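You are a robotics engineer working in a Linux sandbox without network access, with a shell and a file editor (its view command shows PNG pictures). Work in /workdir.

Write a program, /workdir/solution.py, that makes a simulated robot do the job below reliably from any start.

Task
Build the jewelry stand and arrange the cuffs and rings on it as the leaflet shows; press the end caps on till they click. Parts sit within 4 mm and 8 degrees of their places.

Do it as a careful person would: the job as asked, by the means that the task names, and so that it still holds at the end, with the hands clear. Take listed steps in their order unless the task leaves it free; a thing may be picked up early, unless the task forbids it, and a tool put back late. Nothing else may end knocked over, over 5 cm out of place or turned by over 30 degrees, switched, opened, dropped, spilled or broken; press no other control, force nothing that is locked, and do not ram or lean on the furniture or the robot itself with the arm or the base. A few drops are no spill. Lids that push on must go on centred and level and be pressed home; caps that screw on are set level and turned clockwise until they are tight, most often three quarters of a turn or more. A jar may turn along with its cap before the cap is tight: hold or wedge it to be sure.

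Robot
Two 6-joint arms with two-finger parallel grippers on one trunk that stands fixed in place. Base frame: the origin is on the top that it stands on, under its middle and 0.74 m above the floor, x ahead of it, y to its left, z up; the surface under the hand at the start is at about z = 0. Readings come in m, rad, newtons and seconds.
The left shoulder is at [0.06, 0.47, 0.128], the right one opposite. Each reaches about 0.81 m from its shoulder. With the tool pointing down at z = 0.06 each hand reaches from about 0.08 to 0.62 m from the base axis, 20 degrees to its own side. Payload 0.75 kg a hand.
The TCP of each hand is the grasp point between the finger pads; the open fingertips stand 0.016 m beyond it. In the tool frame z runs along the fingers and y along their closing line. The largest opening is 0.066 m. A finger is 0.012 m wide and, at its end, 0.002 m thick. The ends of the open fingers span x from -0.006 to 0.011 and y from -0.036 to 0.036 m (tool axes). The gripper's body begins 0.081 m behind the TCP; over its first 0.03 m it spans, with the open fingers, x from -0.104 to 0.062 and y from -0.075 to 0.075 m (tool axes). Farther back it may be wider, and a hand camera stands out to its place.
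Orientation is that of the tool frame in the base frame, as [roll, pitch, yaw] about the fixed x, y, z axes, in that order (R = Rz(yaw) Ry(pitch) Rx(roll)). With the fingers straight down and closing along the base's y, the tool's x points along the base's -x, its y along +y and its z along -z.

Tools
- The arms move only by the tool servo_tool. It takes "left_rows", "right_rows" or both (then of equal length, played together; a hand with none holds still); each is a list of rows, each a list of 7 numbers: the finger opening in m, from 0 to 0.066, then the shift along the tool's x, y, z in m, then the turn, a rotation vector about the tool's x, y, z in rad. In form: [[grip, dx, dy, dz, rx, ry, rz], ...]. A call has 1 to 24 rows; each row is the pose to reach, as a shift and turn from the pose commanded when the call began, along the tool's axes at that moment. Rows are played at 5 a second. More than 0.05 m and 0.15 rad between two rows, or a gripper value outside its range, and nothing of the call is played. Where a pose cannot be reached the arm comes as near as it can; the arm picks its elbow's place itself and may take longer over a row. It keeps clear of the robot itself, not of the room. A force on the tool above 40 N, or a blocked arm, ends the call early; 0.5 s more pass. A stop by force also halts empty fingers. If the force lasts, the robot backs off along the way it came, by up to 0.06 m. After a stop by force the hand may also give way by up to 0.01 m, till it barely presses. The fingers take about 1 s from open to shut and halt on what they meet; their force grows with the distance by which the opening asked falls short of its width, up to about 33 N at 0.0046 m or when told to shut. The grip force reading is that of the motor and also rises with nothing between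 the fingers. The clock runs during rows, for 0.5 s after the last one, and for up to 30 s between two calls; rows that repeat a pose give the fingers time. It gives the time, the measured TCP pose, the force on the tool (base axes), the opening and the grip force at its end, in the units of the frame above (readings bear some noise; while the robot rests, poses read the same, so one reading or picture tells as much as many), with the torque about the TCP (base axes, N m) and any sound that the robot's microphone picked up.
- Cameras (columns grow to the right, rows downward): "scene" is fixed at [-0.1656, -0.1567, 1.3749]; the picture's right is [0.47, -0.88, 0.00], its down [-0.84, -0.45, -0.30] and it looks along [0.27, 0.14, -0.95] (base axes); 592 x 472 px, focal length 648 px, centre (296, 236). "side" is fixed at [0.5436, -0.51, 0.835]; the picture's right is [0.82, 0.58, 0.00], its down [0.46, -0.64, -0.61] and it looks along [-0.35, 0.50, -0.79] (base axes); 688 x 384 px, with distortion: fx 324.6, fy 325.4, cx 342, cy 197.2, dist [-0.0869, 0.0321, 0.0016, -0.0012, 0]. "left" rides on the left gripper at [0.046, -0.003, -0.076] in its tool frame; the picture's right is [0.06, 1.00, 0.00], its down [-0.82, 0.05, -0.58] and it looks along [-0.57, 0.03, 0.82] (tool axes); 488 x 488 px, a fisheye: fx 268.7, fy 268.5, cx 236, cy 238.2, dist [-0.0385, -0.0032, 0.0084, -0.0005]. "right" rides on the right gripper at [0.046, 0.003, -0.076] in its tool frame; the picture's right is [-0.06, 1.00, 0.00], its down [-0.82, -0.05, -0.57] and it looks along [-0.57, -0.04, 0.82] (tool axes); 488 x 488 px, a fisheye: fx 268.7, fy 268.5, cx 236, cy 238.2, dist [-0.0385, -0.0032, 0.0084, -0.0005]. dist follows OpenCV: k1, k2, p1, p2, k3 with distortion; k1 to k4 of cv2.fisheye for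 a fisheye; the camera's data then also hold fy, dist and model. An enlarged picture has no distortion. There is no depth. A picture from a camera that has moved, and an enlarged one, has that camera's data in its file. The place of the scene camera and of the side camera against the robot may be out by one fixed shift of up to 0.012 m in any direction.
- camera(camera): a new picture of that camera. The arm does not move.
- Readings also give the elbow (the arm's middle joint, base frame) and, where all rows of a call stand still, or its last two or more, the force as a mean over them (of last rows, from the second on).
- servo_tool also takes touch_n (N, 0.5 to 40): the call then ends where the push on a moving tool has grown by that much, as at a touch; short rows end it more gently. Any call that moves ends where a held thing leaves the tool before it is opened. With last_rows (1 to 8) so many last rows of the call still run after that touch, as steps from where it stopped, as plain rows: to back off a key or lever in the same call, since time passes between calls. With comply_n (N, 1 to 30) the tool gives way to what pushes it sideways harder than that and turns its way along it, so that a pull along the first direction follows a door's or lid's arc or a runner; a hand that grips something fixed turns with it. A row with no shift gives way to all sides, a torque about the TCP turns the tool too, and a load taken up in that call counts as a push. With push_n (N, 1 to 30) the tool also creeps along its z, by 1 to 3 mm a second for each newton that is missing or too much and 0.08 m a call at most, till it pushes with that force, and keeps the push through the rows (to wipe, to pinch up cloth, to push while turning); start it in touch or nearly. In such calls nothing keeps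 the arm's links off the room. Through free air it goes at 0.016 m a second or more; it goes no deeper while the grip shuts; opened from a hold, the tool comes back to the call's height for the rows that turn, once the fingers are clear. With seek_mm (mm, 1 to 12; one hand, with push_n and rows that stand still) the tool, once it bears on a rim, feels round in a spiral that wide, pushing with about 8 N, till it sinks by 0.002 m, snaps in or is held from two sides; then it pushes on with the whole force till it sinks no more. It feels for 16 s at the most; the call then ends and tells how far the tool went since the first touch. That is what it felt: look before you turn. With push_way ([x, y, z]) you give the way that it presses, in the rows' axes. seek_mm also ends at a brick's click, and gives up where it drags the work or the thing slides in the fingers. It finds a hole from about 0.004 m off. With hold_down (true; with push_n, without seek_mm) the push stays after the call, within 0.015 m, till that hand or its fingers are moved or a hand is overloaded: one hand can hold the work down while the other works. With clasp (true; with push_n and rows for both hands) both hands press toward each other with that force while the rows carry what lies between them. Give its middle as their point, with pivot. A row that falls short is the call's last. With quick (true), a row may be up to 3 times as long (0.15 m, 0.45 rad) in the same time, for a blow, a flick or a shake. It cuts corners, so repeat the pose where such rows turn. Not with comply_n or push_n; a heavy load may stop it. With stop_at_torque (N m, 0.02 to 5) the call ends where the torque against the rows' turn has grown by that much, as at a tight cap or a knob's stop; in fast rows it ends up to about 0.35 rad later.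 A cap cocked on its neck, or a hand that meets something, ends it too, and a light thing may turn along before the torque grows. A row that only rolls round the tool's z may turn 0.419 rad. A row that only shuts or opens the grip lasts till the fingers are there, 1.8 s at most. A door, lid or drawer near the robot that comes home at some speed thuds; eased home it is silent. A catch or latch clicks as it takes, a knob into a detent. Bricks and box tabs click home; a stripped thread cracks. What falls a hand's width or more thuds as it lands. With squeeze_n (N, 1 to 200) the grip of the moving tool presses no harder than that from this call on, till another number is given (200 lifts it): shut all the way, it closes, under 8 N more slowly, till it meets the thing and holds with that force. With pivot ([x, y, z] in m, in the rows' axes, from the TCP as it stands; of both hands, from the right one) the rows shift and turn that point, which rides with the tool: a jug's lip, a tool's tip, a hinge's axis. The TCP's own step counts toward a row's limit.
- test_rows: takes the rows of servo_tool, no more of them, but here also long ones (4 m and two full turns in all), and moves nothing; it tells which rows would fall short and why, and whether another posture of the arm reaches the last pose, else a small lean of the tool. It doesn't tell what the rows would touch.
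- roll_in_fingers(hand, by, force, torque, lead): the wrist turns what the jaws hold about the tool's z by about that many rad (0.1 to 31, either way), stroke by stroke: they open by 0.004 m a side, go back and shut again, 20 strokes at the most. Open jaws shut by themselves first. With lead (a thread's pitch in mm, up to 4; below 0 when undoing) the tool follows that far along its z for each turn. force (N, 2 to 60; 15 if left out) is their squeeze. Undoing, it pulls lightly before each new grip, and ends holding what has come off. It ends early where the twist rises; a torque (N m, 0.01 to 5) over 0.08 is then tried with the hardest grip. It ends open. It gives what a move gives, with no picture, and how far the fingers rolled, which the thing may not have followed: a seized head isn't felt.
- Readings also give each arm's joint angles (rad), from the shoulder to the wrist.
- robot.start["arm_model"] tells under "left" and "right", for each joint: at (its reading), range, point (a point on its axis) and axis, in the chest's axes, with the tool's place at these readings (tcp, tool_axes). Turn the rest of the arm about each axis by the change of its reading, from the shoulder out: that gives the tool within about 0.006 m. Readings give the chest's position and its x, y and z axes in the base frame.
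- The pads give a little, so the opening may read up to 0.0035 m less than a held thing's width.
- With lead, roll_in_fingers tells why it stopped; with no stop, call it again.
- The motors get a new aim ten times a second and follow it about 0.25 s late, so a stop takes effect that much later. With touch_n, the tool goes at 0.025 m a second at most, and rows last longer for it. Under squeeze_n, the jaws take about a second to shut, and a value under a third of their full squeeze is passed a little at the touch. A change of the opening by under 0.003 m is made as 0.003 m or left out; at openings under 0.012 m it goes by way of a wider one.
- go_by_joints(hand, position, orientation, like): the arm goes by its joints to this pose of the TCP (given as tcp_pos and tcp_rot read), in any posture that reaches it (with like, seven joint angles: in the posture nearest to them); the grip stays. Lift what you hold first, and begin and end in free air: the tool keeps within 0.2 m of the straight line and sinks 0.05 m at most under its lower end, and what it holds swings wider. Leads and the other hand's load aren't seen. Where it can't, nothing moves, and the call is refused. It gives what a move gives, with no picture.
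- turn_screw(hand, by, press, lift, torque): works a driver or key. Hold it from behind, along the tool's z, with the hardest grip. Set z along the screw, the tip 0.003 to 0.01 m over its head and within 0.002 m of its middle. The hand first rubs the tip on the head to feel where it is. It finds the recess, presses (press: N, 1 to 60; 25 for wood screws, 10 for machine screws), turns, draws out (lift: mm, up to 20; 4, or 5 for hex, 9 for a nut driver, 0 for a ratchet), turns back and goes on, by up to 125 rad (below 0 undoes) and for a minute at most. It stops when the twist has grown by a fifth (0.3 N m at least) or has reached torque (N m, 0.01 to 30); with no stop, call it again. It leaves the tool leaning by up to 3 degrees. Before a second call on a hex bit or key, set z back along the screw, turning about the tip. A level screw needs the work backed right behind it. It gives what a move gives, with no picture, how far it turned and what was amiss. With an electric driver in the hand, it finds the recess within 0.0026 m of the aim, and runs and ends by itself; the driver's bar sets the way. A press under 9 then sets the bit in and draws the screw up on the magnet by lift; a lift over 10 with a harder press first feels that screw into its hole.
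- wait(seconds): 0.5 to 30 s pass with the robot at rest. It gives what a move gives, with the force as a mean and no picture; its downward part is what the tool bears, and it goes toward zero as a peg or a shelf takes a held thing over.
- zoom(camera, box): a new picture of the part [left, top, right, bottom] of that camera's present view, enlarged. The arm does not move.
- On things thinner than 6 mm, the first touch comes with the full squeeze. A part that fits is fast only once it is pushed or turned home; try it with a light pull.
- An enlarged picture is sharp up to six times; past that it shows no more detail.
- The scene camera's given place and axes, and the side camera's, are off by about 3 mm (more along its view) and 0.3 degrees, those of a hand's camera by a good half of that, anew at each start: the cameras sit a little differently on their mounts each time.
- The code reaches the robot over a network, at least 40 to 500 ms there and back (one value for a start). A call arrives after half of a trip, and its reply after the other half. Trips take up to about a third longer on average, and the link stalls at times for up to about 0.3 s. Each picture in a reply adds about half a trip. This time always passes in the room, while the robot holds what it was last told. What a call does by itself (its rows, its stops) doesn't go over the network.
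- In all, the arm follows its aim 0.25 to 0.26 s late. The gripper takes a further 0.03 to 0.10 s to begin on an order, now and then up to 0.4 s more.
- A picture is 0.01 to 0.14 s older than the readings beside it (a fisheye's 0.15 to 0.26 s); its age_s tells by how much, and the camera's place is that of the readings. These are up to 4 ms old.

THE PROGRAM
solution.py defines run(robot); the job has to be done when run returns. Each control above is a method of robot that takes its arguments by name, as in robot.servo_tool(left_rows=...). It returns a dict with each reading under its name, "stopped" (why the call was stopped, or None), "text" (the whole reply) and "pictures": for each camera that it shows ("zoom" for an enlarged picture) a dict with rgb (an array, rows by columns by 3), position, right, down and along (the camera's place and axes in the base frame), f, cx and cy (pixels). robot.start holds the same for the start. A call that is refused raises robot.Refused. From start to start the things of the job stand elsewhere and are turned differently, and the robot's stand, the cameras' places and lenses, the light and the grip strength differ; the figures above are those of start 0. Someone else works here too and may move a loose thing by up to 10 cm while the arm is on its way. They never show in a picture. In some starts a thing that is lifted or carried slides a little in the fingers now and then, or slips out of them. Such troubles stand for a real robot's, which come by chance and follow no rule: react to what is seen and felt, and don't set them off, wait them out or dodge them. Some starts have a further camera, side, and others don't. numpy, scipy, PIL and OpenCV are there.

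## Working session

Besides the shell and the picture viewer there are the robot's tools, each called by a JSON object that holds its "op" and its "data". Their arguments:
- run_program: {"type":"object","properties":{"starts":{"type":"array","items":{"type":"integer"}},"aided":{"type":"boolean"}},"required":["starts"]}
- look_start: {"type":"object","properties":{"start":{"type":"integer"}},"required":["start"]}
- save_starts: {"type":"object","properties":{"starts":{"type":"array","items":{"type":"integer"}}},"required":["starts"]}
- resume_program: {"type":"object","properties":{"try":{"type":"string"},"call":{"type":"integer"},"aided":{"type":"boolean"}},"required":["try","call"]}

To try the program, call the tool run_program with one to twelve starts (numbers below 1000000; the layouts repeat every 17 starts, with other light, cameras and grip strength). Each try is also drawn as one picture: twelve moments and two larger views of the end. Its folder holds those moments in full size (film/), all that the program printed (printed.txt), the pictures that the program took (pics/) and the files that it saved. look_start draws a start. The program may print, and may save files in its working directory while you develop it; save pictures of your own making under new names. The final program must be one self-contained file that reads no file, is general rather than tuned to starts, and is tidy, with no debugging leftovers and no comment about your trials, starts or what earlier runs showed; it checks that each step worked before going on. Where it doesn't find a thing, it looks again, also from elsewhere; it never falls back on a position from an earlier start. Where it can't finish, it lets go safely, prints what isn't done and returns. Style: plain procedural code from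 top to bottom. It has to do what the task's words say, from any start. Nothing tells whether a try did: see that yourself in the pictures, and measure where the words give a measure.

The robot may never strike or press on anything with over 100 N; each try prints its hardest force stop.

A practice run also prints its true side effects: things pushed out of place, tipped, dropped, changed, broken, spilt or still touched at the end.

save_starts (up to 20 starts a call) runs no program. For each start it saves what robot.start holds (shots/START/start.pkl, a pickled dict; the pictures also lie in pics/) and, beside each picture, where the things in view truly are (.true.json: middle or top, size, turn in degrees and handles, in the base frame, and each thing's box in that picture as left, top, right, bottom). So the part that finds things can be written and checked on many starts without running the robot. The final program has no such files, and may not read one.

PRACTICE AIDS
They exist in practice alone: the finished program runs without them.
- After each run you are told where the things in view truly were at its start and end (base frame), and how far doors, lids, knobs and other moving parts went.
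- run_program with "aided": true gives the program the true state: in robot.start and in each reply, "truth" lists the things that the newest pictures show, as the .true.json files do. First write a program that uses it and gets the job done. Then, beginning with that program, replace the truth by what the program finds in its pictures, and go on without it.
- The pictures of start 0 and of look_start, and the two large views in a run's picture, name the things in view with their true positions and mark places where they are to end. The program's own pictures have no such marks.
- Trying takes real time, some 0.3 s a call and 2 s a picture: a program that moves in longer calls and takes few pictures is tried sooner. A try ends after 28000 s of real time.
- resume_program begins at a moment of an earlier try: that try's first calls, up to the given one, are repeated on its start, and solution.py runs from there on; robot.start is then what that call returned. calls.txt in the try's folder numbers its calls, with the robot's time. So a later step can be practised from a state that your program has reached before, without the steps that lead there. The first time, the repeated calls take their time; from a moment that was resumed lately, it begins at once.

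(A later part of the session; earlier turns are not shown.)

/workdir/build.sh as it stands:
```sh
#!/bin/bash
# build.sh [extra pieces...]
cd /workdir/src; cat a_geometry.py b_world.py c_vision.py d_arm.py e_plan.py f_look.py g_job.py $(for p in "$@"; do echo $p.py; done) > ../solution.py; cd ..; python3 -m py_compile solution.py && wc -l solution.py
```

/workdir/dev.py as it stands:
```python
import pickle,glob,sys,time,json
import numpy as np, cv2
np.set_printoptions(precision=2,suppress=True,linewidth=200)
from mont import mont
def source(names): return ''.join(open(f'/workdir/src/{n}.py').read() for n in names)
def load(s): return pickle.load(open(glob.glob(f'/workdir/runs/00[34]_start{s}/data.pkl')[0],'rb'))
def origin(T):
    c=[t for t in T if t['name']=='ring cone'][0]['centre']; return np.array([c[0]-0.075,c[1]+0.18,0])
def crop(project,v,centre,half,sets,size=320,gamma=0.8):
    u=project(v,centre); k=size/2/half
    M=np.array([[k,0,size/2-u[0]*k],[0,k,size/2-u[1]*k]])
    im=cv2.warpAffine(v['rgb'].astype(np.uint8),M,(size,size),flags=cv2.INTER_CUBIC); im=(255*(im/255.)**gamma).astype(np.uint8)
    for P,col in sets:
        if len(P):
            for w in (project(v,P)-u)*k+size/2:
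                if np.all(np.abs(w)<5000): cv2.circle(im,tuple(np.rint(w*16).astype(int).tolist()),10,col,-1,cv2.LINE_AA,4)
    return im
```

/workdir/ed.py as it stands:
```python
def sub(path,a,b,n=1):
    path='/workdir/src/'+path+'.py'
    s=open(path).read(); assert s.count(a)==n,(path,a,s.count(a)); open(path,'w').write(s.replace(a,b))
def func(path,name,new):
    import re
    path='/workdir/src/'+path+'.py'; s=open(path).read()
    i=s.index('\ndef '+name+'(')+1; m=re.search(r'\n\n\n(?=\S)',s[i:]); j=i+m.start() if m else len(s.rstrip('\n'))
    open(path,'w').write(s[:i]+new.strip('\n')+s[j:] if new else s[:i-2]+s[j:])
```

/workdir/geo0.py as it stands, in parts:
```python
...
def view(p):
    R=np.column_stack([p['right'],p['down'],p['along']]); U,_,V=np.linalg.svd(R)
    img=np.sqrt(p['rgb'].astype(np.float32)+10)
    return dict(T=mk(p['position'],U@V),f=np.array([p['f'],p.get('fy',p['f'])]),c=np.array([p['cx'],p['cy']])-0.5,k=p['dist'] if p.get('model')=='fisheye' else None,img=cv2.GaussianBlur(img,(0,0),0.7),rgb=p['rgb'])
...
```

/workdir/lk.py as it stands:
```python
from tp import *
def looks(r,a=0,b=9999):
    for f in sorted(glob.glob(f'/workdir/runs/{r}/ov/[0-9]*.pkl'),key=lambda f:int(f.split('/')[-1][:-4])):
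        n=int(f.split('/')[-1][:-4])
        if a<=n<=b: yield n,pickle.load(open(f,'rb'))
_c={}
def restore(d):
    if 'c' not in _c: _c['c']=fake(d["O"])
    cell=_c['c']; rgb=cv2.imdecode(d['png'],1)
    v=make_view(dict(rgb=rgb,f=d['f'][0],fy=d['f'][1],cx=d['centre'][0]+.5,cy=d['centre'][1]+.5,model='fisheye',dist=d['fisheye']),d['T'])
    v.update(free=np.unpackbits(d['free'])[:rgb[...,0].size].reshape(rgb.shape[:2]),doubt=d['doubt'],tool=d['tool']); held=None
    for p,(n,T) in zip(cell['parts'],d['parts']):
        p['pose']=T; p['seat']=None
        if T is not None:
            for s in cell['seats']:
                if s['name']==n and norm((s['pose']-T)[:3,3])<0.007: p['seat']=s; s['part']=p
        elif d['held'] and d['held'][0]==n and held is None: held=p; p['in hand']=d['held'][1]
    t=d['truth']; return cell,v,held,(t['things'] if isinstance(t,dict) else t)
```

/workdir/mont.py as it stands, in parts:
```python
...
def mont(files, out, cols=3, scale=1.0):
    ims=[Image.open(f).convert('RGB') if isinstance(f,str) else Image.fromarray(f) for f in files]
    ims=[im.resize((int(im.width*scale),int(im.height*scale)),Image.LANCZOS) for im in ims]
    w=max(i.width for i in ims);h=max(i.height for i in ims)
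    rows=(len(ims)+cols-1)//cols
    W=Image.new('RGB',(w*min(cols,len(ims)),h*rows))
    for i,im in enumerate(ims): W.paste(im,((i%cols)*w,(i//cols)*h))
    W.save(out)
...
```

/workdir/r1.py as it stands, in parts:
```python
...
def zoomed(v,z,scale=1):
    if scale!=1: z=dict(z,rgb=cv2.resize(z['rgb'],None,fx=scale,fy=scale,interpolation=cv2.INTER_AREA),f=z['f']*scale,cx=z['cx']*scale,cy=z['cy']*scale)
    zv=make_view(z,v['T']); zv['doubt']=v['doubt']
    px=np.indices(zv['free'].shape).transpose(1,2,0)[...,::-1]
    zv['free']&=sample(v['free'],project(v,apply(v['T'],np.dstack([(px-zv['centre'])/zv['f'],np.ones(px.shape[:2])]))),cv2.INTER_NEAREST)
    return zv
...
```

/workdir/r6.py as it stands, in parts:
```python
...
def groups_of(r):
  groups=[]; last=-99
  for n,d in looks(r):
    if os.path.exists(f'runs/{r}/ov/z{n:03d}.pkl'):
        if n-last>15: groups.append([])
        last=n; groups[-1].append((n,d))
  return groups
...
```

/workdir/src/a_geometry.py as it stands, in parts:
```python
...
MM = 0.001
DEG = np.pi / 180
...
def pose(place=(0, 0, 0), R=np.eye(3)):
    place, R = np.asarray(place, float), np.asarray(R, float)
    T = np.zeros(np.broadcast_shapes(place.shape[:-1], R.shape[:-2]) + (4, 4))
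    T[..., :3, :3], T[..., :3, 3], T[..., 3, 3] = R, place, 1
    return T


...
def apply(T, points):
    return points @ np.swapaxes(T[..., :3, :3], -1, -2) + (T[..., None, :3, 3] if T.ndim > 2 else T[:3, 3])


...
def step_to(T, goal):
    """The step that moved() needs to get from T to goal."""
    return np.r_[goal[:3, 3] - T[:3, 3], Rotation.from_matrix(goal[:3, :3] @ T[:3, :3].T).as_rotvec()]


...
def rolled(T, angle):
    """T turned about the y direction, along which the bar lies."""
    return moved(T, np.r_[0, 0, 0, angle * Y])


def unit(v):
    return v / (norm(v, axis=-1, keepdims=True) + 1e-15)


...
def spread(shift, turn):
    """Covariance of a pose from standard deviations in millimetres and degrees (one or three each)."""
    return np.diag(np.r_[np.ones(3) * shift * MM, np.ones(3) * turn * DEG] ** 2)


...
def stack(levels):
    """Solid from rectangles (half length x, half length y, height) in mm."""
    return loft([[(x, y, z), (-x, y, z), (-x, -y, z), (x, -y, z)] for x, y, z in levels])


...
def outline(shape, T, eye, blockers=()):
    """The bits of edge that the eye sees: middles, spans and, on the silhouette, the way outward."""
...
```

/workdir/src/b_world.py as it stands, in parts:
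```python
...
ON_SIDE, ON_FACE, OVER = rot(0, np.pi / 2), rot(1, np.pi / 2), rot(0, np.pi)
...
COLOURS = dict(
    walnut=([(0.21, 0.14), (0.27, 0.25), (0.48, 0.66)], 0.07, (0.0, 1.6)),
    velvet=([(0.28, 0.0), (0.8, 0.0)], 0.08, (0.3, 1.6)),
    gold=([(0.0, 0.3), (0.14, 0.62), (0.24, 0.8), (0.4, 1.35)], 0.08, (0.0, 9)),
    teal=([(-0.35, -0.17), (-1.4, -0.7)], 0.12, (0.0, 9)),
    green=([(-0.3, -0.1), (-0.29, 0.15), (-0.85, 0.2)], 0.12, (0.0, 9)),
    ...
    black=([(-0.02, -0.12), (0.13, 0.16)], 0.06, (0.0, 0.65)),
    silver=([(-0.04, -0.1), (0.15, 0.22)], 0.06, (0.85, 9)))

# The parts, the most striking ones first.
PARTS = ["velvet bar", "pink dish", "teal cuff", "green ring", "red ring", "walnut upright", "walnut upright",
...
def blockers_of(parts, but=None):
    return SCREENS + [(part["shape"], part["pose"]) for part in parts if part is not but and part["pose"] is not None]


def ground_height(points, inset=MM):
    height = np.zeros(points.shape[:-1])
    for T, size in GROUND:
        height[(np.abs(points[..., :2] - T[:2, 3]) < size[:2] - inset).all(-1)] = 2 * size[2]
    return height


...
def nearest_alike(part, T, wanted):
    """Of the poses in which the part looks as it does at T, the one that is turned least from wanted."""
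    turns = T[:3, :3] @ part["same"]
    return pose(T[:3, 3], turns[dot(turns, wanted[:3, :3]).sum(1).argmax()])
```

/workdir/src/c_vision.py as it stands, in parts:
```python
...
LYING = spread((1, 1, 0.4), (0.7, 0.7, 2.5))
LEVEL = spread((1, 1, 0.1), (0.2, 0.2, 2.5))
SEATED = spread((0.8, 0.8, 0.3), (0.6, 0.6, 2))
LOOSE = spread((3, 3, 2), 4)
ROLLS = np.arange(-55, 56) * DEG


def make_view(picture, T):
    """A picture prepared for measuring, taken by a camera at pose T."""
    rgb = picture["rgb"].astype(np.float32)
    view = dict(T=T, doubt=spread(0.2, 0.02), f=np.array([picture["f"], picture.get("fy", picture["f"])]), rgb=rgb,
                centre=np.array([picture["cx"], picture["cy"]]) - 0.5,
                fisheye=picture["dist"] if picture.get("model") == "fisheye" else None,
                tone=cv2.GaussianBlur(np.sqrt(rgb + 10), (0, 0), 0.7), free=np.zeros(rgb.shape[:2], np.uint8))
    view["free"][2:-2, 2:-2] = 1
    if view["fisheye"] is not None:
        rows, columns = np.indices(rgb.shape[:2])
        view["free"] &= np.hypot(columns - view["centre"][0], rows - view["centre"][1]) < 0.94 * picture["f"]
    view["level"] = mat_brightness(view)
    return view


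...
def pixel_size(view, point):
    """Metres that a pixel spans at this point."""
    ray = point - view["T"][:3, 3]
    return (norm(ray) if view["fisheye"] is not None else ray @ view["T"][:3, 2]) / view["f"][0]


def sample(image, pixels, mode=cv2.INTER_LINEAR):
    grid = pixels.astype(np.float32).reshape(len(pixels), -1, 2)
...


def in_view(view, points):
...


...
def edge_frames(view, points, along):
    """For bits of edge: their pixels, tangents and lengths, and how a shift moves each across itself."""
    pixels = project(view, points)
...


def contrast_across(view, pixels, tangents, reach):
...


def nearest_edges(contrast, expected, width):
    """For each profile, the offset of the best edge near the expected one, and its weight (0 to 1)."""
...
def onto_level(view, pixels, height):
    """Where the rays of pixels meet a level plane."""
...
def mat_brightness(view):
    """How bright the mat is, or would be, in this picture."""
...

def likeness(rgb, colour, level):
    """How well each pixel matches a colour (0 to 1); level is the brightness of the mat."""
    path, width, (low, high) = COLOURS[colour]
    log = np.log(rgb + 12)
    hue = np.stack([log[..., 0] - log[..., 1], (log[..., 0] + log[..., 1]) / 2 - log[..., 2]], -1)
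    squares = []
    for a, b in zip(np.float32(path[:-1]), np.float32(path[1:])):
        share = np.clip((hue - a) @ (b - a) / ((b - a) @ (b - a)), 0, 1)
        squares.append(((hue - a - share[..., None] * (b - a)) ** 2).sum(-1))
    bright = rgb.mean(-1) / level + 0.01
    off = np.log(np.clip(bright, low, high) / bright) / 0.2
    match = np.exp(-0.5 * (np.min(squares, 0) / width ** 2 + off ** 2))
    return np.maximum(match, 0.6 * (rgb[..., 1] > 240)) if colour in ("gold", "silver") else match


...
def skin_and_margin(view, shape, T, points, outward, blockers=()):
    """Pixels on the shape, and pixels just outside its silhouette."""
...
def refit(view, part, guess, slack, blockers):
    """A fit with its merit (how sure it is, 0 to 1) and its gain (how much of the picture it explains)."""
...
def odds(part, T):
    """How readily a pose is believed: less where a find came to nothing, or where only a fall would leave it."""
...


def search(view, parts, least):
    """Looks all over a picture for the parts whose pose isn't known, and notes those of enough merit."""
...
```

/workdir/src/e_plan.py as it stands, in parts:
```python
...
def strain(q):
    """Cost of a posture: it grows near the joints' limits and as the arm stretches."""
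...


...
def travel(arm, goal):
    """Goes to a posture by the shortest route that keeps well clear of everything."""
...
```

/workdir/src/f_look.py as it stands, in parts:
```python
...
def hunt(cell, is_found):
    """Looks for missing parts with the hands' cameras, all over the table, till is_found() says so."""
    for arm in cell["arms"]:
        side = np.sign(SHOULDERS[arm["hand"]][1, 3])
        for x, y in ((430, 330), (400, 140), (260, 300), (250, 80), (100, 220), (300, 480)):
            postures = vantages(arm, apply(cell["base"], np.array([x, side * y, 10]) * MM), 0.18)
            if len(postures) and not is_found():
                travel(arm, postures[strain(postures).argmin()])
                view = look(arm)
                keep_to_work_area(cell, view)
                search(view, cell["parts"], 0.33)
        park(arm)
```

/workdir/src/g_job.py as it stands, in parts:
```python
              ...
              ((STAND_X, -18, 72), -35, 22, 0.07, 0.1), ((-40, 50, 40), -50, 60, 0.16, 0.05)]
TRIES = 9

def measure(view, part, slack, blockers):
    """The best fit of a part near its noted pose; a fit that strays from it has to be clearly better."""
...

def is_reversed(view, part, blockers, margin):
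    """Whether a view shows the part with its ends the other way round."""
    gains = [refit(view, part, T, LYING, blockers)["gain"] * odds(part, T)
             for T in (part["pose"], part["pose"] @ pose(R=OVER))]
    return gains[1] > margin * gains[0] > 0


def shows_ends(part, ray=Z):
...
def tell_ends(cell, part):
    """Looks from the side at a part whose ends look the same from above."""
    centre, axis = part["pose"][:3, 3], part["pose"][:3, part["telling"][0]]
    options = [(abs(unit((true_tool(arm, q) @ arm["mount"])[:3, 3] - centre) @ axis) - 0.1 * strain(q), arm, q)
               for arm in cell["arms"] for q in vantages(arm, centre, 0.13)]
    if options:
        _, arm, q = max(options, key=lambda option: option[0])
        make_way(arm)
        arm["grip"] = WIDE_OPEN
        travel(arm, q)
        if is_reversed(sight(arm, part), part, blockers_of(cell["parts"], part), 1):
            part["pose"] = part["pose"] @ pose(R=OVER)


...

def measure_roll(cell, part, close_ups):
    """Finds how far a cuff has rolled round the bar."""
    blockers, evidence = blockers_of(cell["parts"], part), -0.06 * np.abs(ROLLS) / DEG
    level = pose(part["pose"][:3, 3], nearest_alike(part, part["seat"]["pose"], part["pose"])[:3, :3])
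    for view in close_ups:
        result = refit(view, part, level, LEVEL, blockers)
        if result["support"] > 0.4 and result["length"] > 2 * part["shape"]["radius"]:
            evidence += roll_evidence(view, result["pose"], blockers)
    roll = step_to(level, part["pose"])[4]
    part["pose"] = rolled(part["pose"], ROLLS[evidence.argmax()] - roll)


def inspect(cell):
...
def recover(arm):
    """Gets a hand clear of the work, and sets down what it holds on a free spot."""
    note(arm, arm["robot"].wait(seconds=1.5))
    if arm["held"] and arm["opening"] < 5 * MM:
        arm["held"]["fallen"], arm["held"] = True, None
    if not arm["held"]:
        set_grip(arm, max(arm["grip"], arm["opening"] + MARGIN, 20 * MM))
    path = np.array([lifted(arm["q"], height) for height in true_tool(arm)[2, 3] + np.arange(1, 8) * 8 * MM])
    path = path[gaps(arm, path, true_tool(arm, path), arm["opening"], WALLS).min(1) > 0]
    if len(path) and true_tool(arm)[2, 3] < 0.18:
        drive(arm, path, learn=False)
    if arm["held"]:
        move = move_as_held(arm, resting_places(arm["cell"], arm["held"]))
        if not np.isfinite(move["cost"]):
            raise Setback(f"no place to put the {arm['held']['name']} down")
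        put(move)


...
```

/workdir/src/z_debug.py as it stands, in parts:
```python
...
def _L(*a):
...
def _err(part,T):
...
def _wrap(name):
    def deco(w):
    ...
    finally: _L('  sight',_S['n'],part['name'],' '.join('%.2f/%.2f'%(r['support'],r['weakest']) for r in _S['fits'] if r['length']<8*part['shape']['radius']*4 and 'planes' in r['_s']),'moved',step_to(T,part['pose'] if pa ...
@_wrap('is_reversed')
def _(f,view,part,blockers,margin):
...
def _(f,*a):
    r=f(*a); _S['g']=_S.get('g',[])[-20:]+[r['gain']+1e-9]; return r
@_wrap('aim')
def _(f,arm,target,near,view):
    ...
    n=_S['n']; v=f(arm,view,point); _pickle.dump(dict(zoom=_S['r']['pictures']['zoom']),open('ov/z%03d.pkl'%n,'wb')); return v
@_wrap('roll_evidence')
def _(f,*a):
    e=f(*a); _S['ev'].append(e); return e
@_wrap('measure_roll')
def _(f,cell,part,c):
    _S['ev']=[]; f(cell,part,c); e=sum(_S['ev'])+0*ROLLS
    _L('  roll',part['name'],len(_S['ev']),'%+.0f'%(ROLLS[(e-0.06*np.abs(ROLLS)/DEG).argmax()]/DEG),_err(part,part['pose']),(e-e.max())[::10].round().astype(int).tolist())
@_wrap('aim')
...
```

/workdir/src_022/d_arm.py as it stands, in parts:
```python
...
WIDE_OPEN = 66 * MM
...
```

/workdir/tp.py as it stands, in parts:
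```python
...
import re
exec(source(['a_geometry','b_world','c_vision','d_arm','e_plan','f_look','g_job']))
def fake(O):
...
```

```bash
cd /workdir && export OMP_NUM_THREADS=1 OPENBLAS_NUM_THREADS=1 && cat > r10.py <<'E'
from r6 import *
RL=np.arange(-54,55,2)
def raw(view,T,bl,part):
    eye=view['T'][:3,3]
    points,along,out=outline(part['shape'],T,eye,bl)
    keep=in_view(view,points)
    if keep.sum()<3: return np.zeros((0,6),np.float32)
    points,along,out=points[keep],along[keep],out[keep]
    pixels,tangents,spans,_=edge_frames(view,points,along)
    w=nearest_edges(contrast_across(view,pixels,tangents,6),np.zeros(len(pixels)),2)[1]
    loc=apply(inv(T),points)
    return np.c_[w,spans*pixel_size(view, T[:3, 3]) / MM,np.abs(unit(along)@T[:3,0]),norm(out,axis=1)>0,np.abs(np.arctan2(loc[:,1],loc[:,2]))/DEG,points[:,2]-T[2,3]].astype(np.float32)
for r in sys.argv[1:]:
  rows=[]
  for g in groups_of(r):
    Z_=[]; V=[]
    for n,d in g:
        cell,v,held,truth=restore(d); V.append(v); Z_.append(zoomed(v,pickle.load(open(f'runs/{r}/ov/z{n:03d}.pkl','rb'))['zoom']))
    for s in cell['seats'][5:9][::-1]:
        p=s['part']
        if p is None or p['seat'] is not s: continue
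        bl=blockers_of(cell['parts'],p); found=[x for x in [measure(v,p,SEATED,bl) for v in V] if x['found']]
        if found: p['pose']=max(found,key=lambda x:x['gain'])['pose']
        level=pose(p["pose"][:3, 3], nearest_alike(p, s["pose"], p["pose"])[:3, :3])
        D={}
        for st in (-36,-18,0,18,36):
            rs=[(v,refit(v,p,rolled(level,st*DEG),LEVEL,bl)) for v in Z_]
            D[st]=[dict(sup=x['support'],len=x['length'],S={k:raw(v,rolled(x['pose'],(k-st)*DEG),bl,p) for k in RL if abs(k-st)<=18}) for v,x in rs]
        t=[x for x in truth if p['colour'] in x['name'] and 'cuff' in x['name']]
        rows.append((r,g[0][0],p['colour'],t[0]['tilt'] if t else None,D))
  pickle.dump(rows,open(f'v/rl2_{r}.pkl','wb')); print(r,len(rows),flush=True)
E
cat > r11.py <<'E'
import pickle,glob,numpy as np,sys
rows=sum([pickle.load(open(f,'rb')) for f in sorted(glob.glob('v/rl2_*.pkl'))],[])
RL=np.arange(-54,55,2)
def ev(S,th,sil):
    k=(S[:,2]<.9)|(S[:,4]>130)|sil
    return ((S[:,0]-th)*S[:,1]*k).sum()
def test(starts,half,th,sil,prior,show=False):
    E=[];M=[]
    for r,n,c,t,D in rows:
        e=np.full(len(RL),-1e9)
        for st in starts:
            for i,k in enumerate(RL):
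                if abs(k-st)<=half: e[i]=max(e[i],sum(ev(F['S'][k],th,sil) for F in D[st])-prior*abs(k))
        b=RL[e.argmax()]; E.append(abs(b)-t); wrong=np.abs(np.abs(RL)-t)>6; M.append(e[~wrong].max()-e[wrong].max())
        if show and (t>5 or abs(E[-1])>3 or M[-1]<4): print('   ',r,n,c,t,b,'margin %.1f'%M[-1])
    E=np.array(E); print(starts,half,th,sil,prior,'bias %.1f rms %.1f max %d  n>4: %d  margins'%(E.mean(),np.sqrt((E**2).mean()),np.abs(E).max(),(np.abs(E)>4).sum()),np.percentile(M,[0,5,20,50]).round(1))
for starts,half in(((-36,0,36),18),((-36,-18,0,18,36),9),((-36,-18,0,18,36),18)):
  for th in(.4,.5):
    for sil in(False,True):
      for prior in (.1,.4): test(starts,half,th,sil,prior)
test((-36,0,36),18,.45,False,.2,True)
E
R=$(ls runs/*/ov/z*.pkl | cut -d/ -f2 | sort -u); A=$(echo "$R" | awk 'NR%2==0'); B=$(echo "$R" | awk 'NR%2==1'); time (python3 r10.py $A & python3 r10.py $B; wait) >/dev/null; python3 r11.py
```

```text
(-36, 0, 36) 18 0.4 False 0.1 bias -1.4 rms 5.7 max 43  n>4: 6  margins [-73.    0.2  13.6  20. ]
(-36, 0, 36) 18 0.4 False 0.4 bias -1.5 rms 5.7 max 43  n>4: 6  margins [-85.3   0.4  13.6  21.8]
(-36, 0, 36) 18 0.4 True 0.1 bias -0.1 rms 5.1 max 43  n>4: 6  margins [-47.8   2.2   8.6  14.2]
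(-36, 0, 36) 18 0.4 True 0.4 bias -0.6 rms 5.7 max 43  n>4: 7  margins [-60.4   1.   11.   17. ]
(-36, 0, 36) 18 0.5 False 0.1 bias -1.3 rms 5.5 max 43  n>4: 5  margins [-70.2   4.   12.6  19.1]
(-36, 0, 36) 18 0.5 False 0.4 bias -1.3 rms 5.5 max 43  n>4: 5  margins [-82.8   2.8  13.9  21.7]
(-36, 0, 36) 18 0.5 True 0.1 bias -0.2 rms 5.1 max 43  n>4: 5  margins [-50.7   2.8  10.6  16. ]
(-36, 0, 36) 18 0.5 True 0.4 bias -1.1 rms 5.5 max 43  n>4: 6  margins [-63.3   2.4  11.7  18.8]
(-36, -18, 0, 18, 36) 9 0.4 False 0.1 bias -1.0 rms 5.6 max 43  n>4: 6  margins [-73.    0.3   6.3  14. ]
(-36, -18, 0, 18, 36) 9 0.4 False 0.4 bias -1.4 rms 5.6 max 43  n>4: 6  margins [-85.3   0.2   8.3  17.1]
(-36, -18, 0, 18, 36) 9 0.4 True 0.1 bias 1.0 rms 5.8 max 43  n>4: 17  margins [-47.8  -6.    3.4  11. ]
(-36, -18, 0, 18, 36) 9 0.4 True 0.4 bias 0.5 rms 5.6 max 43  n>4: 12  margins [-60.4  -3.3   5.6  12.9]
(-36, -18, 0, 18, 36) 9 0.5 False 0.1 bias -0.9 rms 5.5 max 43  n>4: 5  margins [-70.2   0.1   6.9  14.5]
(-36, -18, 0, 18, 36) 9 0.5 False 0.4 bias -1.3 rms 5.6 max 43  n>4: 6  margins [-82.8   0.1   7.8  17.5]
(-36, -18, 0, 18, 36) 9 0.5 True 0.1 bias 0.7 rms 5.6 max 43  n>4: 13  margins [-50.7  -4.2   5.3  12.5]
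(-36, -18, 0, 18, 36) 9 0.5 True 0.4 bias 0.0 rms 5.3 max 43  n>4: 8  margins [-63.3  -1.5   5.8  14.4]
(-36, -18, 0, 18, 36) 18 0.4 False 0.1 bias -0.8 rms 5.4 max 43  n>4: 3  margins [-73.    3.4   7.2  14.1]
(-36, -18, 0, 18, 36) 18 0.4 False 0.4 bias -1.1 rms 5.5 max 43  n>4: 4  margins [-85.3   2.1   9.2  17.4]
(-36, -18, 0, 18, 36) 18 0.4 True 0.1 bias 0.5 rms 5.3 max 43  n>4: 10  margins [-47.8  -1.6   4.5  11.1]
(-36, -18, 0, 18, 36) 18 0.4 True 0.4 bias 0.1 rms 5.0 max 43  n>4: 5  margins [-60.4   0.9   7.3  13.4]
(-36, -18, 0, 18, 36) 18 0.5 False 0.1 bias -0.8 rms 5.4 max 43  n>4: 3  margins [-70.2   3.4   7.7  14.6]
(-36, -18, 0, 18, 36) 18 0.5 False 0.4 bias -1.0 rms 5.5 max 43  n>4: 4  margins [-82.8   2.8   9.3  17.7]
(-36, -18, 0, 18, 36) 18 0.5 True 0.1 bias 0.3 rms 5.1 max 43  n>4: 6  margins [-50.7   0.3   6.4  13. ]
(-36, -18, 0, 18, 36) 18 0.5 True 0.4 bias 0.0 rms 5.0 max 43  n>4: 5  margins [-63.3   2.4   8.8  14.5]
    025_start1030 885 teal 13 -10 margin 1.6
    025_start1030 885 black 24 -24 margin 37.8
    025_start1030 885 silver 24 0 margin -20.7
    025_start1030 885 gold 20 -20 margin 14.5
    026_start1030 885 teal 13 -14 margin 28.4
    026_start1030 885 black 24 -24 margin 60.1
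    026_start1030 885 silver 24 -28 margin 21.3
    026_start1030 885 gold 20 -20 margin 30.3
    028_start1022 866 teal 6 4 margin 34.5
    028_start1025 971 teal 14 -8 margin 3.9
    028_start1025 971 black 22 -24 margin 16.6
    028_start1025 971 silver 43 0 margin -75.8
    028_start1025 971 gold 44 -46 margin 25.0
    028_start1036 852 teal 8 -8 margin 19.8
    028_start1036 852 black 15 -14 margin 19.1
    028_start1036 852 silver 14 -14 margin 11.3
    028_start1036 852 gold 13 -2 margin -1.5
    028_start1036 1000 black 9 -10 margin 14.2
    028_start1036 1000 silver 10 -10 margin 10.0
    028_start1036 1000 gold 7 0 margin -4.4
    028_start1036 1122 silver 10 -12 margin 5.4
    029_start1047 890 teal 12 12 margin 13.2
    029_start1047 985 black 8 10 margin 32.9
    029_start1047 1093 teal 11 10 margin 25.5
    029_start1049 986 teal 15 14 margin 29.2
(-36, 0, 36) 18 0.45 False 0.2 bias -1.3 rms 5.6 max 43  n>4: 5  margins [-75.8   2.9  13.4  20.2]
real	1m38.016s
user	2m56.863s
sys	0m0.820s
```

```bash
cd /workdir && export OMP_NUM_THREADS=1 OPENBLAS_NUM_THREADS=1 && sed -i 's/rolled(level,st\*DEG),LEVEL,bl/rolled(level,st*DEG),spread((2,1,1),(.3,.3,2.5)),bl/; s/for st in (-36,-18,0,18,36)/for st in (-36,0,36)/; s/if abs(k-st)<=18}/if abs(k-st)<=18 or st==0}/' r10.py && python3 - <<'E'
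s=open('/workdir/r11.py').read()
s=s.replace("(((-36,0,36),18),((-36,-18,0,18,36),9),((-36,-18,0,18,36),18))","(((-36,0,36),18),((0,),54))").replace("for prior in (.1,.4)","for prior in (.1,)").replace("(.4,.5)","(.4,.5,.55)").replace("test((-36,0,36),18,.45,False,.2,True)","test((-36,0,36),18,.5,False,.1,True)")
open('/workdir/r11.py','w').write(s)
E
R=$(ls runs/*/ov/z*.pkl | cut -d/ -f2 | sort -u); A=$(echo "$R" | awk 'NR%2==0'); B=$(echo "$R" | awk 'NR%2==1'); time (python3 r10.py $A & python3 r10.py $B; wait) >/dev/null; python3 r11.py
```

```text
(-36, 0, 36) 18 0.4 False 0.1 bias -1.1 rms 3.5 max 24  n>4: 5  margins [-11.2   2.8  15.   21.4]
(-36, 0, 36) 18 0.4 True 0.1 bias 0.0 rms 2.1 max 16  n>4: 1  margins [-9.6  4.4  9.6 14.6]
(-36, 0, 36) 18 0.5 False 0.1 bias -1.0 rms 3.4 max 22  n>4: 5  margins [-7.4  2.2 14.5 21.2]
(-36, 0, 36) 18 0.5 True 0.1 bias -0.0 rms 2.1 max 16  n>4: 1  margins [-5.7  6.6 11.4 16.9]
(-36, 0, 36) 18 0.55 False 0.1 bias -0.9 rms 3.2 max 22  n>4: 4  margins [-5.6  2.5 13.8 21.8]
(-36, 0, 36) 18 0.55 True 0.1 bias -0.1 rms 2.2 max 16  n>4: 2  margins [-3.8  7.7 12.  17.8]
(0,) 54 0.4 False 0.1 bias -1.9 rms 6.1 max 42  n>4: 8  margins [-37.9  -3.7  12.4  21.3]
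(0,) 54 0.4 True 0.1 bias -0.7 rms 3.6 max 30  n>4: 3  margins [-35.6   4.3   9.9  15.1]
(0,) 54 0.5 False 0.1 bias -1.8 rms 5.8 max 42  n>4: 8  margins [-37.7  -1.8  11.4  21.1]
(0,) 54 0.5 True 0.1 bias -0.7 rms 3.6 max 30  n>4: 3  margins [-39.1   3.8  11.3  16.9]
(0,) 54 0.55 False 0.1 bias -1.7 rms 5.7 max 42  n>4: 7  margins [-37.6  -1.3  11.5  21. ]
(0,) 54 0.55 True 0.1 bias -0.9 rms 3.7 max 30  n>4: 5  margins [-40.8   3.   11.6  17.7]
    025_start1030 885 teal 13 -2 margin -1.6
    025_start1030 885 black 24 -24 margin 43.3
    025_start1030 885 silver 24 -2 margin -7.4
    025_start1030 885 gold 20 -20 margin 18.8
    026_start1030 885 teal 13 -14 margin 5.3
    026_start1030 885 black 24 -24 margin 65.8
    026_start1030 885 silver 24 -24 margin 41.4
    026_start1030 885 gold 20 -20 margin 31.0
    028_start1022 866 teal 6 4 margin 35.8
    028_start1025 971 teal 14 -2 margin -1.9
    028_start1025 971 black 22 -24 margin 15.5
    028_start1025 971 silver 43 -44 margin 12.6
    028_start1025 971 gold 44 -44 margin 14.6
    028_start1036 852 teal 8 -8 margin 9.0
    028_start1036 852 black 15 -14 margin 13.2
    028_start1036 852 silver 14 -14 margin 7.0
    028_start1036 852 gold 13 -2 margin -4.6
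    028_start1036 1000 black 9 -10 margin 14.5
    028_start1036 1000 silver 10 -10 margin 8.5
    028_start1036 1000 gold 7 0 margin -5.4
    028_start1036 1122 silver 10 -12 margin 11.3
    029_start1047 890 teal 12 12 margin 15.9
    029_start1047 985 black 8 8 margin 37.2
    029_start1047 1093 teal 11 10 margin 22.8
    029_start1049 986 teal 15 14 margin 33.2
(-36, 0, 36) 18 0.5 False 0.1 bias -1.0 rms 3.4 max 22  n>4: 5  margins [-7.4  2.2 14.5 21.2]
real	1m21.399s
user	2m27.266s
sys	0m0.885s
```

```bash
cd /workdir && export OMP_NUM_THREADS=1 OPENBLAS_NUM_THREADS=1 && cat > e3.py <<'E'
from ed import *
func('c_vision','roll_evidence','''
def edge_evidence(view, shape, T, blockers):
    """The length in mm of the shape's visible edges that the view bears out, less that of the others."""
    points, along, _ = outline(shape, T, view["T"][:3, 3], blockers)
    seen = in_view(view, points)
    if seen.sum() < 3:
        return 0.0
    pixels, tangents, spans, _ = edge_frames(view, points[seen], along[seen])
    weights = nearest_edges(contrast_across(view, pixels, tangents, 6), 0 * spans, 2)[1]
    return (2 * weights - 1) @ spans * pixel_size(view, T[:3, 3]) / MM
''')
sub('c_vision','ROLLS = np.arange(-55, 56) * DEG\n','')
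sub('c_vision','LOOSE = spread((3, 3, 2), 4)\n','HANGING = spread((2, 1, 1), (0.3, 0.3, 2.5))\nLOOSE = spread((3, 3, 2), 4)\n')
func('g_job','measure_roll','''
def measure_roll(cell, part, close_ups):
    """Finds how far a cuff has rolled round the bar."""
    blockers, trials = blockers_of(cell["parts"], part), []
    level = pose(part["pose"][:3, 3], nearest_alike(part, part["seat"]["pose"], part["pose"])[:3, :3])
    for coarse in np.array([-36, 0, 36]) * DEG:
        fits = [(view, refit(view, part, rolled(level, coarse), HANGING, blockers)["pose"]) for view in close_ups]
        for fine in np.arange(-18, 19, 2) * DEG:
            evidence = sum(edge_evidence(view, part["shape"], rolled(T, fine), blockers) for view, T in fits)
            trials.append((evidence - 0.2 * abs(coarse + fine) / DEG, coarse + fine))
    part["pose"] = rolled(part["pose"], max(trials)[1] - step_to(level, part["pose"])[4])
''')
func('g_job','is_reversed','''
def is_reversed(view, part, blockers, margin):
    """Whether a view shows the part with its ends the other way round."""
    results = [refit(view, part, T, LYING, blockers) for T in (part["pose"], part["pose"] @ pose(R=OVER))]
    gains = [(result["support"] - 0.35) * result["length"] * odds(part, result["pose"]) for result in results]
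    return gains[1] > margin * gains[0] > 0
''')
sub('f_look','''                travel(arm, postures[strain(postures).argmin()])
''','''                arm["grip"] = WIDE_OPEN
                travel(arm, postures[strain(postures).argmin()])
''')
s=open('src/z_debug.py').read()
i=s.index("@_wrap('roll_evidence')"); j=s.index("@_wrap('aim')",i)
s=s[:i]+'''@_wrap('measure_roll')
def _(f,cell,part,c):
    f(cell,part,c); _L('  roll',part['name'],'%+.0f'%(step_to(nearest_alike(part,part['seat']['pose'],part['pose']),part['pose'])[4]/DEG),_err(part,part['pose']))
'''+s[j:]
s=s.replace("[r['gain']+1e-9]","[(r['support']-.35)*r['length']+1e-9]")
open('src/z_debug.py','w').write(s)
E
python3 e3.py; cat > wb2.py <<'E'
from lk import *
import os,sys
np.set_printoptions(precision=2,suppress=True,linewidth=200)
def hue(rgb):
    log=np.log(rgb+12); return np.stack([log[...,0]-log[...,1],(log[...,0]+log[...,1])/2-log[...,2]],-1)
out=[]
for run in sorted(glob.glob('runs/02[0-9]_*')):
    r=run[5:]
    for n,d in list(looks(r))[::4]:
        cell,v,held,truth=restore(d)
        rows,columns=np.nonzero(v['free'][::12,::12]); pl=onto_level(v,np.c_[columns,rows]*12,5*MM); h=ground_height(pl); px=v['rgb'][rows*12,columns*12]
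        near=(pl[:,0]<.12)&(pl[:,0]>-.4)&(np.abs(pl[:,1])<.5)
        m=near&(h>0)&(h<.01); t=near&(h==0)
        mat=np.median(hue(px[m]),0) if m.sum()>20 else None; tab=np.median(hue(px[t]),0) if t.sum()>20 else None
        row=[]
        for p in cell['parts']:
            T=p['pose']
            if T is None or norm((T-v['T'])[:3,3])>.3 or not in_view(v,T[None,:3,3])[0]: continue
            bl=blockers_of(cell['parts'],p)
            sk,_=skin_and_margin(v,p['shape'],T,np.zeros((0,3)),np.zeros((0,3)),bl)
            sk=sk[sample(v['free'],sk,cv2.INTER_NEAREST)>0] if len(sk) else sk
            if len(sk)>25: row.append((p['colour'],sample(v['rgb'],sk)))
        out.append((r,d['hand'],mat,tab,v['level'],row,m.sum(),t.sum()))
pickle.dump(out,open('v/wb2.pkl','wb'))
E
time python3 wb2.py; cat > wb3.py <<'E'
from tp import *
np.set_printoptions(precision=2,suppress=True,linewidth=200)
def hue(rgb):
    log=np.log(rgb+12); return np.stack([log[...,0]-log[...,1],(log[...,0]+log[...,1])/2-log[...,2]],-1)
def like(rgb,colour,level,off):
    path, width, (low, high) = COLOURS[colour]; h=hue(rgb)-off; squares=[]
    for a, b in zip(np.float32(path[:-1]), np.float32(path[1:])):
        share = np.clip((h - a) @ (b - a) / ((b - a) @ (b - a)), 0, 1)
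        squares.append(((h - a - share[..., None] * (b - a)) ** 2).sum(-1))
    bright = rgb.mean(-1) / level + 0.01
    o = np.log(np.clip(bright, low, high) / bright) / 0.2
    match = np.exp(-0.5 * (np.min(squares, 0) / width ** 2 + o ** 2))
    return (np.maximum(match, 0.6 * (rgb[..., 1] > 240)) if colour in ("gold", "silver") else match).mean()
S=[(r,mat,lvl,[(k.split()[0],x[4]) for k,x in row.items()]) for r,mat,tab,lvl,row in pickle.load(open('v/wb.pkl','rb'))]
H=[(r,mat,lvl,row) for r,hand,mat,tab,lvl,row,*_ in pickle.load(open('v/wb2.pkl','rb')) if mat is not None]
for name,D in(('scene',S),('hand',H)):
    M=np.array([d[1] for d in D]); print(name,len(D),np.percentile(M,[1,10,50,90,99],axis=0).tolist())
    for c in COLOURS:
        s=''
        for k in(0,.5,.75,1):
            L=[like(px,c,lvl,k*(mat-[-.07,-.18])) for r,mat,lvl,row in D for cc,px in row if cc==c]
            s+='  k%.2f %s'%(k,np.percentile(L,[2,10,50]))
        hs=np.array([np.median(hue(px),0)-.75*(mat-[-.07,-.18]) for r,mat,lvl,row in D for cc,px in row if cc==c])
        print('  %-7s'%c,s,np.percentile(hs,[3,50,97],axis=0).round(2).tolist())
E
python3 wb3.py
```

```text
scene 35 [[-0.1222154140472412, -0.25361289978027346], [-0.10474023818969726, -0.24961700439453124], [-0.08594226837158203, -0.19571447372436523], [-0.022178649902343747, -0.10368452072143552], [0.0, -0.08097696304321289]]
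  walnut    k0.00 [0.52 0.64 0.79]  k0.50 [0.63 0.7  0.82]  k0.75 [0.66 0.69 0.84]  k1.00 [0.67 0.69 0.84] [[0.2, 0.17], [0.38, 0.51], [0.47, 0.61]]
  velvet    k0.00 [0.31 0.44 0.79]  k0.50 [0.56 0.65 0.81]  k0.75 [0.66 0.69 0.8 ]  k1.00 [0.68 0.7  0.8 ] [[0.53, 0.01], [0.63, 0.02], [0.68, 0.06]]
  gold      k0.00 [0.47 0.6  0.76]  k0.50 [0.49 0.64 0.76]  k0.75 [0.49 0.62 0.77]  k1.00 [0.5  0.6  0.77] [[-0.01, 0.03], [0.23, 0.75], [0.31, 1.0]]
  teal      k0.00 [0.76 0.8  0.89]  k0.50 [0.75 0.84 0.91]  k0.75 [0.74 0.83 0.92]  k1.00 [0.74 0.83 0.92] [[-1.05, -0.49], [-0.88, -0.43], [-0.63, -0.29]]
  green     k0.00 [0.37 0.48 0.65]  k0.50 [0.4  0.44 0.69]  k0.75 [0.37 0.42 0.71]  k1.00 [0.32 0.41 0.71] [[-0.56, 0.08], [-0.49, 0.14], [-0.13, 0.29]]
  red       k0.00 [0.38 0.48 0.76]  k0.50 [0.44 0.5  0.75]  k0.75 [0.47 0.5  0.75]  k1.00 [0.48 0.53 0.75] [[0.48, 0.21], [0.97, 0.47], [1.14, 0.63]]
  pink      k0.00 [0.3  0.36 0.63]  k0.50 [0.44 0.6  0.76]  k0.75 [0.49 0.64 0.8 ]  k1.00 [0.48 0.73 0.81] [[0.11, 0.03], [0.39, 0.08], [0.52, 0.15]]
  black     k0.00 [0.33 0.54 0.72]  k0.50 [0.37 0.56 0.75]  k0.75 [0.39 0.57 0.76]  k1.00 [0.4  0.57 0.78] [[0.04, -0.05], [0.07, 0.04], [0.14, 0.11]]
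  silver    k0.00 [0.38 0.6  0.81]  k0.50 [0.43 0.63 0.84]  k0.75 [0.44 0.64 0.86]  k1.00 [0.44 0.67 0.86] [[-0.03, -0.06], [0.06, 0.05], [0.12, 0.22]]
hand 871 [[-0.10578265190124511, -0.23754525184631348], [-0.0718994140625, -0.1912856101989746], [-0.03030538558959961, -0.11452531814575195], [0.020101547241210938, -0.03320884704589844], [0.08064494132995567, 0.05926985740661607]]
  walnut    k0.00 [0.   0.49 0.75]  k0.50 [0.   0.53 0.76]  k0.75 [0.   0.54 0.75]  k1.00 [0.   0.51 0.75] [[0.16, 0.07], [0.36, 0.44], [0.6, 0.63]]
  velvet    k0.00 [0.07 0.15 0.52]  k0.50 [0.06 0.35 0.6 ]  k0.75 [0.05 0.38 0.62]  k1.00 [0.04 0.32 0.62] [[0.21, -0.1], [0.45, 0.01], [0.66, 0.12]]
  gold      k0.00 [0.13 0.43 0.69]  k0.50 [0.15 0.51 0.72]  k0.75 [0.16 0.51 0.73]  k1.00 [0.15 0.51 0.74] [[-0.03, 0.13], [0.26, 0.8], [0.36, 1.05]]
  teal      k0.00 [0.45 0.63 0.8 ]  k0.50 [0.55 0.72 0.83]  k0.75 [0.58 0.72 0.83]  k1.00 [0.59 0.72 0.83] [[-1.0, -0.52], [-0.75, -0.39], [-0.43, -0.22]]
  green     k0.00 [0.04 0.17 0.59]  k0.50 [0.07 0.26 0.66]  k0.75 [0.08 0.32 0.7 ]  k1.00 [0.13 0.38 0.72] [[-0.57, 0.05], [-0.36, 0.15], [-0.04, 0.31]]
  red       k0.00 [0.27 0.4  0.61]  k0.50 [0.28 0.45 0.67]  k0.75 [0.29 0.47 0.7 ]  k1.00 [0.3  0.49 0.71] [[0.42, 0.21], [0.83, 0.46], [1.22, 0.64]]
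  pink      k0.00 [0.08 0.17 0.55]  k0.50 [0.16 0.34 0.6 ]  k0.75 [0.14 0.33 0.61]  k1.00 [0.06 0.28 0.62] [[0.31, -0.04], [0.46, 0.09], [0.61, 0.21]]
  black     k0.00 [0.14 0.32 0.67]  k0.50 [0.15 0.39 0.7 ]  k0.75 [0.15 0.41 0.7 ]  k1.00 [0.15 0.41 0.7 ] [[0.0, -0.08], [0.07, 0.02], [0.12, 0.11]]
  silver    k0.00 [0.32 0.49 0.81]  k0.50 [0.36 0.54 0.85]  k0.75 [0.35 0.55 0.85]  k1.00 [0.29 0.54 0.85] [[-0.04, -0.13], [0.05, 0.03], [0.12, 0.19]]
real	0m22.340s
user	0m17.528s
sys	0m2.217s
```

```bash
cd /workdir && export OMP_NUM_THREADS=1 OPENBLAS_NUM_THREADS=1 && cat > e3.py <<'E'
from ed import *
sub('c_vision','    view["level"] = mat_brightness(view)\n','    view["light"] = light_on_mat(view)\n')
func('c_vision','mat_brightness','''
def hue_of(rgb):
    log = np.log(rgb + 12)
    return np.stack([log[..., 0] - log[..., 1], (log[..., 0] + log[..., 1]) / 2 - log[..., 2]], -1)


def light_on_mat(view):
    """How bright the mat is, or would be, in this picture, and the colour cast that it shows."""
    rows, columns = np.nonzero(view["free"][::12, ::12])
    places, rgb = onto_level(view, np.c_[columns, rows] * 12, 5 * MM), view["rgb"][rows * 12, columns * 12]
    height = ground_height(places)
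    near = (height < 10 * MM) & (places[:, 0] < 0.12) & (places[:, 0] > -0.4) & (np.abs(places[:, 1]) < 0.5)
    mat = near & (height > 0)
    level = np.median((rgb.mean(1) / np.where(mat, 1, 2.3))[near]) if near.sum() > 20 else 75.0
    cast = 0.75 * (np.median(hue_of(rgb[mat]), 0) - MAT_HUE) if mat.sum() > 20 else 0 * MAT_HUE
    return level, np.clip(cast, -0.2, 0.2)
''')
sub('c_vision','''def likeness(rgb, colour, level):
    """How well each pixel matches a colour (0 to 1); level is the brightness of the mat."""
    path, width, (low, high) = COLOURS[colour]
    log = np.log(rgb + 12)
    hue = np.stack([log[..., 0] - log[..., 1], (log[..., 0] + log[..., 1]) / 2 - log[..., 2]], -1)
    squares = []
''','''def likeness(rgb, colour, light):
    """How well each pixel matches a colour (0 to 1) in the light of a view."""
    (path, width, (low, high)), (level, cast) = COLOURS[colour], light
    hue, squares = hue_of(rgb) - cast, []
''')
sub('c_vision','view["level"]','view["light"]',3)
sub('b_world','''# The parts, the most''','''MAT_HUE = np.float32([-0.07, -0.18])

# The parts, the most''')
sub('b_world','''(0.85, 9)))

MAT_HUE''','''(0.85, 9)))
MAT_HUE''')
sub('b_world','velvet=([(0.28, 0.0), (0.8, 0.0)], 0.08,','velvet=([(0.25, -0.01), (0.8, 0.03)], 0.08,')
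sub('g_job','''        arm["held"]["fallen"], arm["held"] = True, None
''','''        for part in arm["cell"]["parts"]:
            part["fallen"] |= part["name"] == arm["held"]["name"]
        arm["held"] = None
''')
sub('g_job','TRIES = 9','TRIES = 12')
open('sv.py','w').write('''
from tp import *
r,n=sys.argv[1:3]
w=pickle.load(open(f'runs/{r}/view{n}.pkl','rb'))
v=make_view(dict(rgb=w['rgb'],f=w['f'][0],cx=w['centre'][0]+.5,cy=w['centre'][1]+.5),w['T'])
v['free']=np.unpackbits(w['free'])[:w['rgb'][...,0].size].reshape(w['rgb'].shape[:2])
cell=fake(-w['base'][:3,3])
for p,T in zip(cell['parts'],w['known']): p['pose']=T; p['fallen']=T is None
new=[p for p in cell['parts'] if p['pose'] is None]
search(v,cell['parts'],0.22); print(v['light'])
for p in new: print(p['name'],p.get('merit'),None if p['pose'] is None else ((p['pose'][:3,3]-w['base'][:3,3]).round(3),p['pose'][2,:3].round(2)))
ims=[crop(project,v,p['pose'][:3,3],max(30,p['shape']['radius']*1.3/pixel_size(v,p['pose'][:3,3])),[(outline(p['shape'],p['pose'],v['T'][:3,3])[0],(0,255,0))],400) for p in new if p['pose'] is not None]
if ims: mont(ims,'v/sv.png',3)
cv2.imwrite('v/sv_all.png',(v['rgb']*(.5+.5*v['free'][...,None]))[...,::-1])
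''')
E
python3 e3.py; ls runs/029_start1038/view*; python3 sv.py 029_start1038 191; python3 sv.py 029_start1038 $(ls runs/029_start1038/view* | tail -1 | sed 's/.*view//; s/.pkl//')
```

```text
runs/029_start1038/view015.pkl
runs/029_start1038/view191.pkl
runs/029_start1038/view249.pkl
runs/029_start1038/view308.pkl
runs/029_start1038/view366.pkl
runs/029_start1038/view424.pkl
runs/029_start1038/view482.pkl
runs/029_start1038/view540.pkl
runs/029_start1038/view598.pkl
(np.float64(80.0), array([0.04, 0.07], dtype=float32))
velvet bar 0.2891522966875274 (array([0.3 , 0.49, 0.02]), array([ 0., -0.,  1.]))
(np.float64(80.28985728388248), array([0.04, 0.07], dtype=float32))
velvet bar 0.29612352376474915 (array([0.3 , 0.5 , 0.02]), array([-0.,  0.,  1.]))[ WARN:0@3.951] global loadsave.cpp:1063 imwrite_ Unsupported depth image for selected encoder is fallbacked to CV_8U.
[ WARN:0@4.064] global loadsave.cpp:1063 imwrite_ Unsupported depth image for selected encoder is fallbacked to CV_8U.
```

View /workdir/v/sv.png

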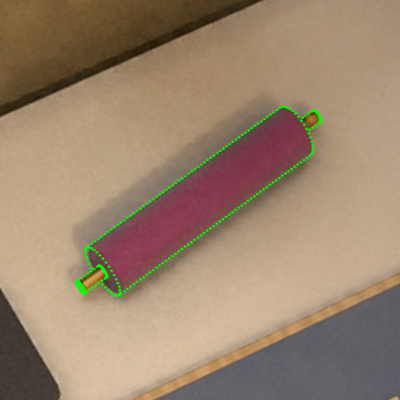

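```bash
cd /workdir && export OMP_NUM_THREADS=1 OPENBLAS_NUM_THREADS=1 && ./build.sh z_debug && (python3 tp.py 0 1 2 3 4 5 6 7 8 029_start1037 029_start1038 029_start1042 029_start1045 > v/tpa.txt & python3 tp.py 9 10 11 12 13 14 15 16 029_start1047 029_start1049 029_start1050 029_start1052 > v/tpb.txt; wait); cat v/tpa.txt v/tpb.txt; grep -a -n "SETBACK\|PLAN" runs/029_start1045/log.txt | head -12
```

```text
2079 solution.py
0 20s min 0.41
1 27s min 0.37
2 39s min 0.00 velvet bar NONE 
    silver cuff m0.30 e[ 3.7 -7.5 -0.9] tilt 0/0
3 23s min 0.45
4 38s min 0.00 black cuff NONE silver ring NONE
5 50s min 0.00 
    gold cap m0.23 e[ -31.6 -212.2   12.6] tilt 83/0 
    gold ring m0.33 e[-55.3 264.1  -9.5] tilt 0/0 
    silver cuff m0.24 e[113.5 455.    9. ] tilt 89/13 silver ring NONE
6 17s min 0.38 
    silver ring m0.38 e[ 1.9 -4.3 -0.4] tilt 0/0
7 23s min 0.32
8 30s min 0.37 
    silver ring m0.53 e[ 2.4  0.7 -0.5] tilt 0/0
029_start1037 17s min 0.34 
    gold cap m0.53 e[-1.3  1.2 -5. ] tilt 1/12
029_start1038 40s min 0.32
029_start1042 10s min 0.47
029_start1045 19s min 0.39 
    pink dish m0.61 e[-0.9 -1.5 -1.9] tilt 15/21 
    silver ring m0.57 e[ 2.2 -1.4 -0.5] tilt 0/0
9 28s min 0.40
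10 33s min 0.35
11 24s min 0.34
12 7s min 0.35 
    walnut upright m0.57 e[ 0.7  1.2 -3.1] tilt 89/87
13 21s min 0.35 
    gold ring m0.65 e[ 1.5 -0.4 -0.7] tilt 18/0 
    silver ring m0.35 e[ 3.8 -1.4 -0.5] tilt 0/0
14 32s min 0.31 
    silver ring m0.31 e[-0.3 -0.8 -5.5] tilt 0/31
15 22s min 0.25 
    red ring m0.25 e[-0.5 -0.  -0.5] tilt 1/0
16 38s min 0.40
029_start1047 48s min 0.30
029_start1049 18s min 0.24 
    walnut upright m0.45 e[ 1.2  1.1 -3.1] tilt 89/87 
    black cuff m0.24 e[-182.   305.7   -0.9] tilt 0/0
029_start1050 23s min 0.37 
    silver ring m0.37 e[ 3.9 -2.3 -0.5] tilt 0/0
029_start1052 34s min 0.35 
    silver ring m0.58 e[-1.3 -2.2 -0.5] tilt 0/0
45:135 PLAN 67 walnut upright right cost 1.4 direct w36 tilts 20 20 0.5s
67:170 SETBACK 88 the walnut upright isn't seen in the hand
81:193 SETBACK 102 the right hand has met something
109:231 PLAN 139 walnut upright right cost 0.8 direct w16 tilts 11 10 0.7s
145:283 SETBACK 172 the right hand has met something
153:301 SETBACK 182 the right hand has met something
186:346 PLAN 224 walnut upright right cost 0.8 direct w16 tilts 11 10 0.8s
239:415 PLAN 272 walnut upright left cost 4.3 direct w36 tilts 39 50 0.2s
279:473 PLAN 308 velvet bar left cost 2.6 direct w32 tilts 30 30 1.2s
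324:532 PLAN 350 gold cap right cost 3.3 direct w22 tilts 20 20 0.5s
391:625 PLAN 418 gold cap left cost 2.4 direct w42 tilts 11 10 0.2s
469:731 PLAN 496 gold cuff right cost 2.5 direct w56 tilts 20 20 0.0s
```

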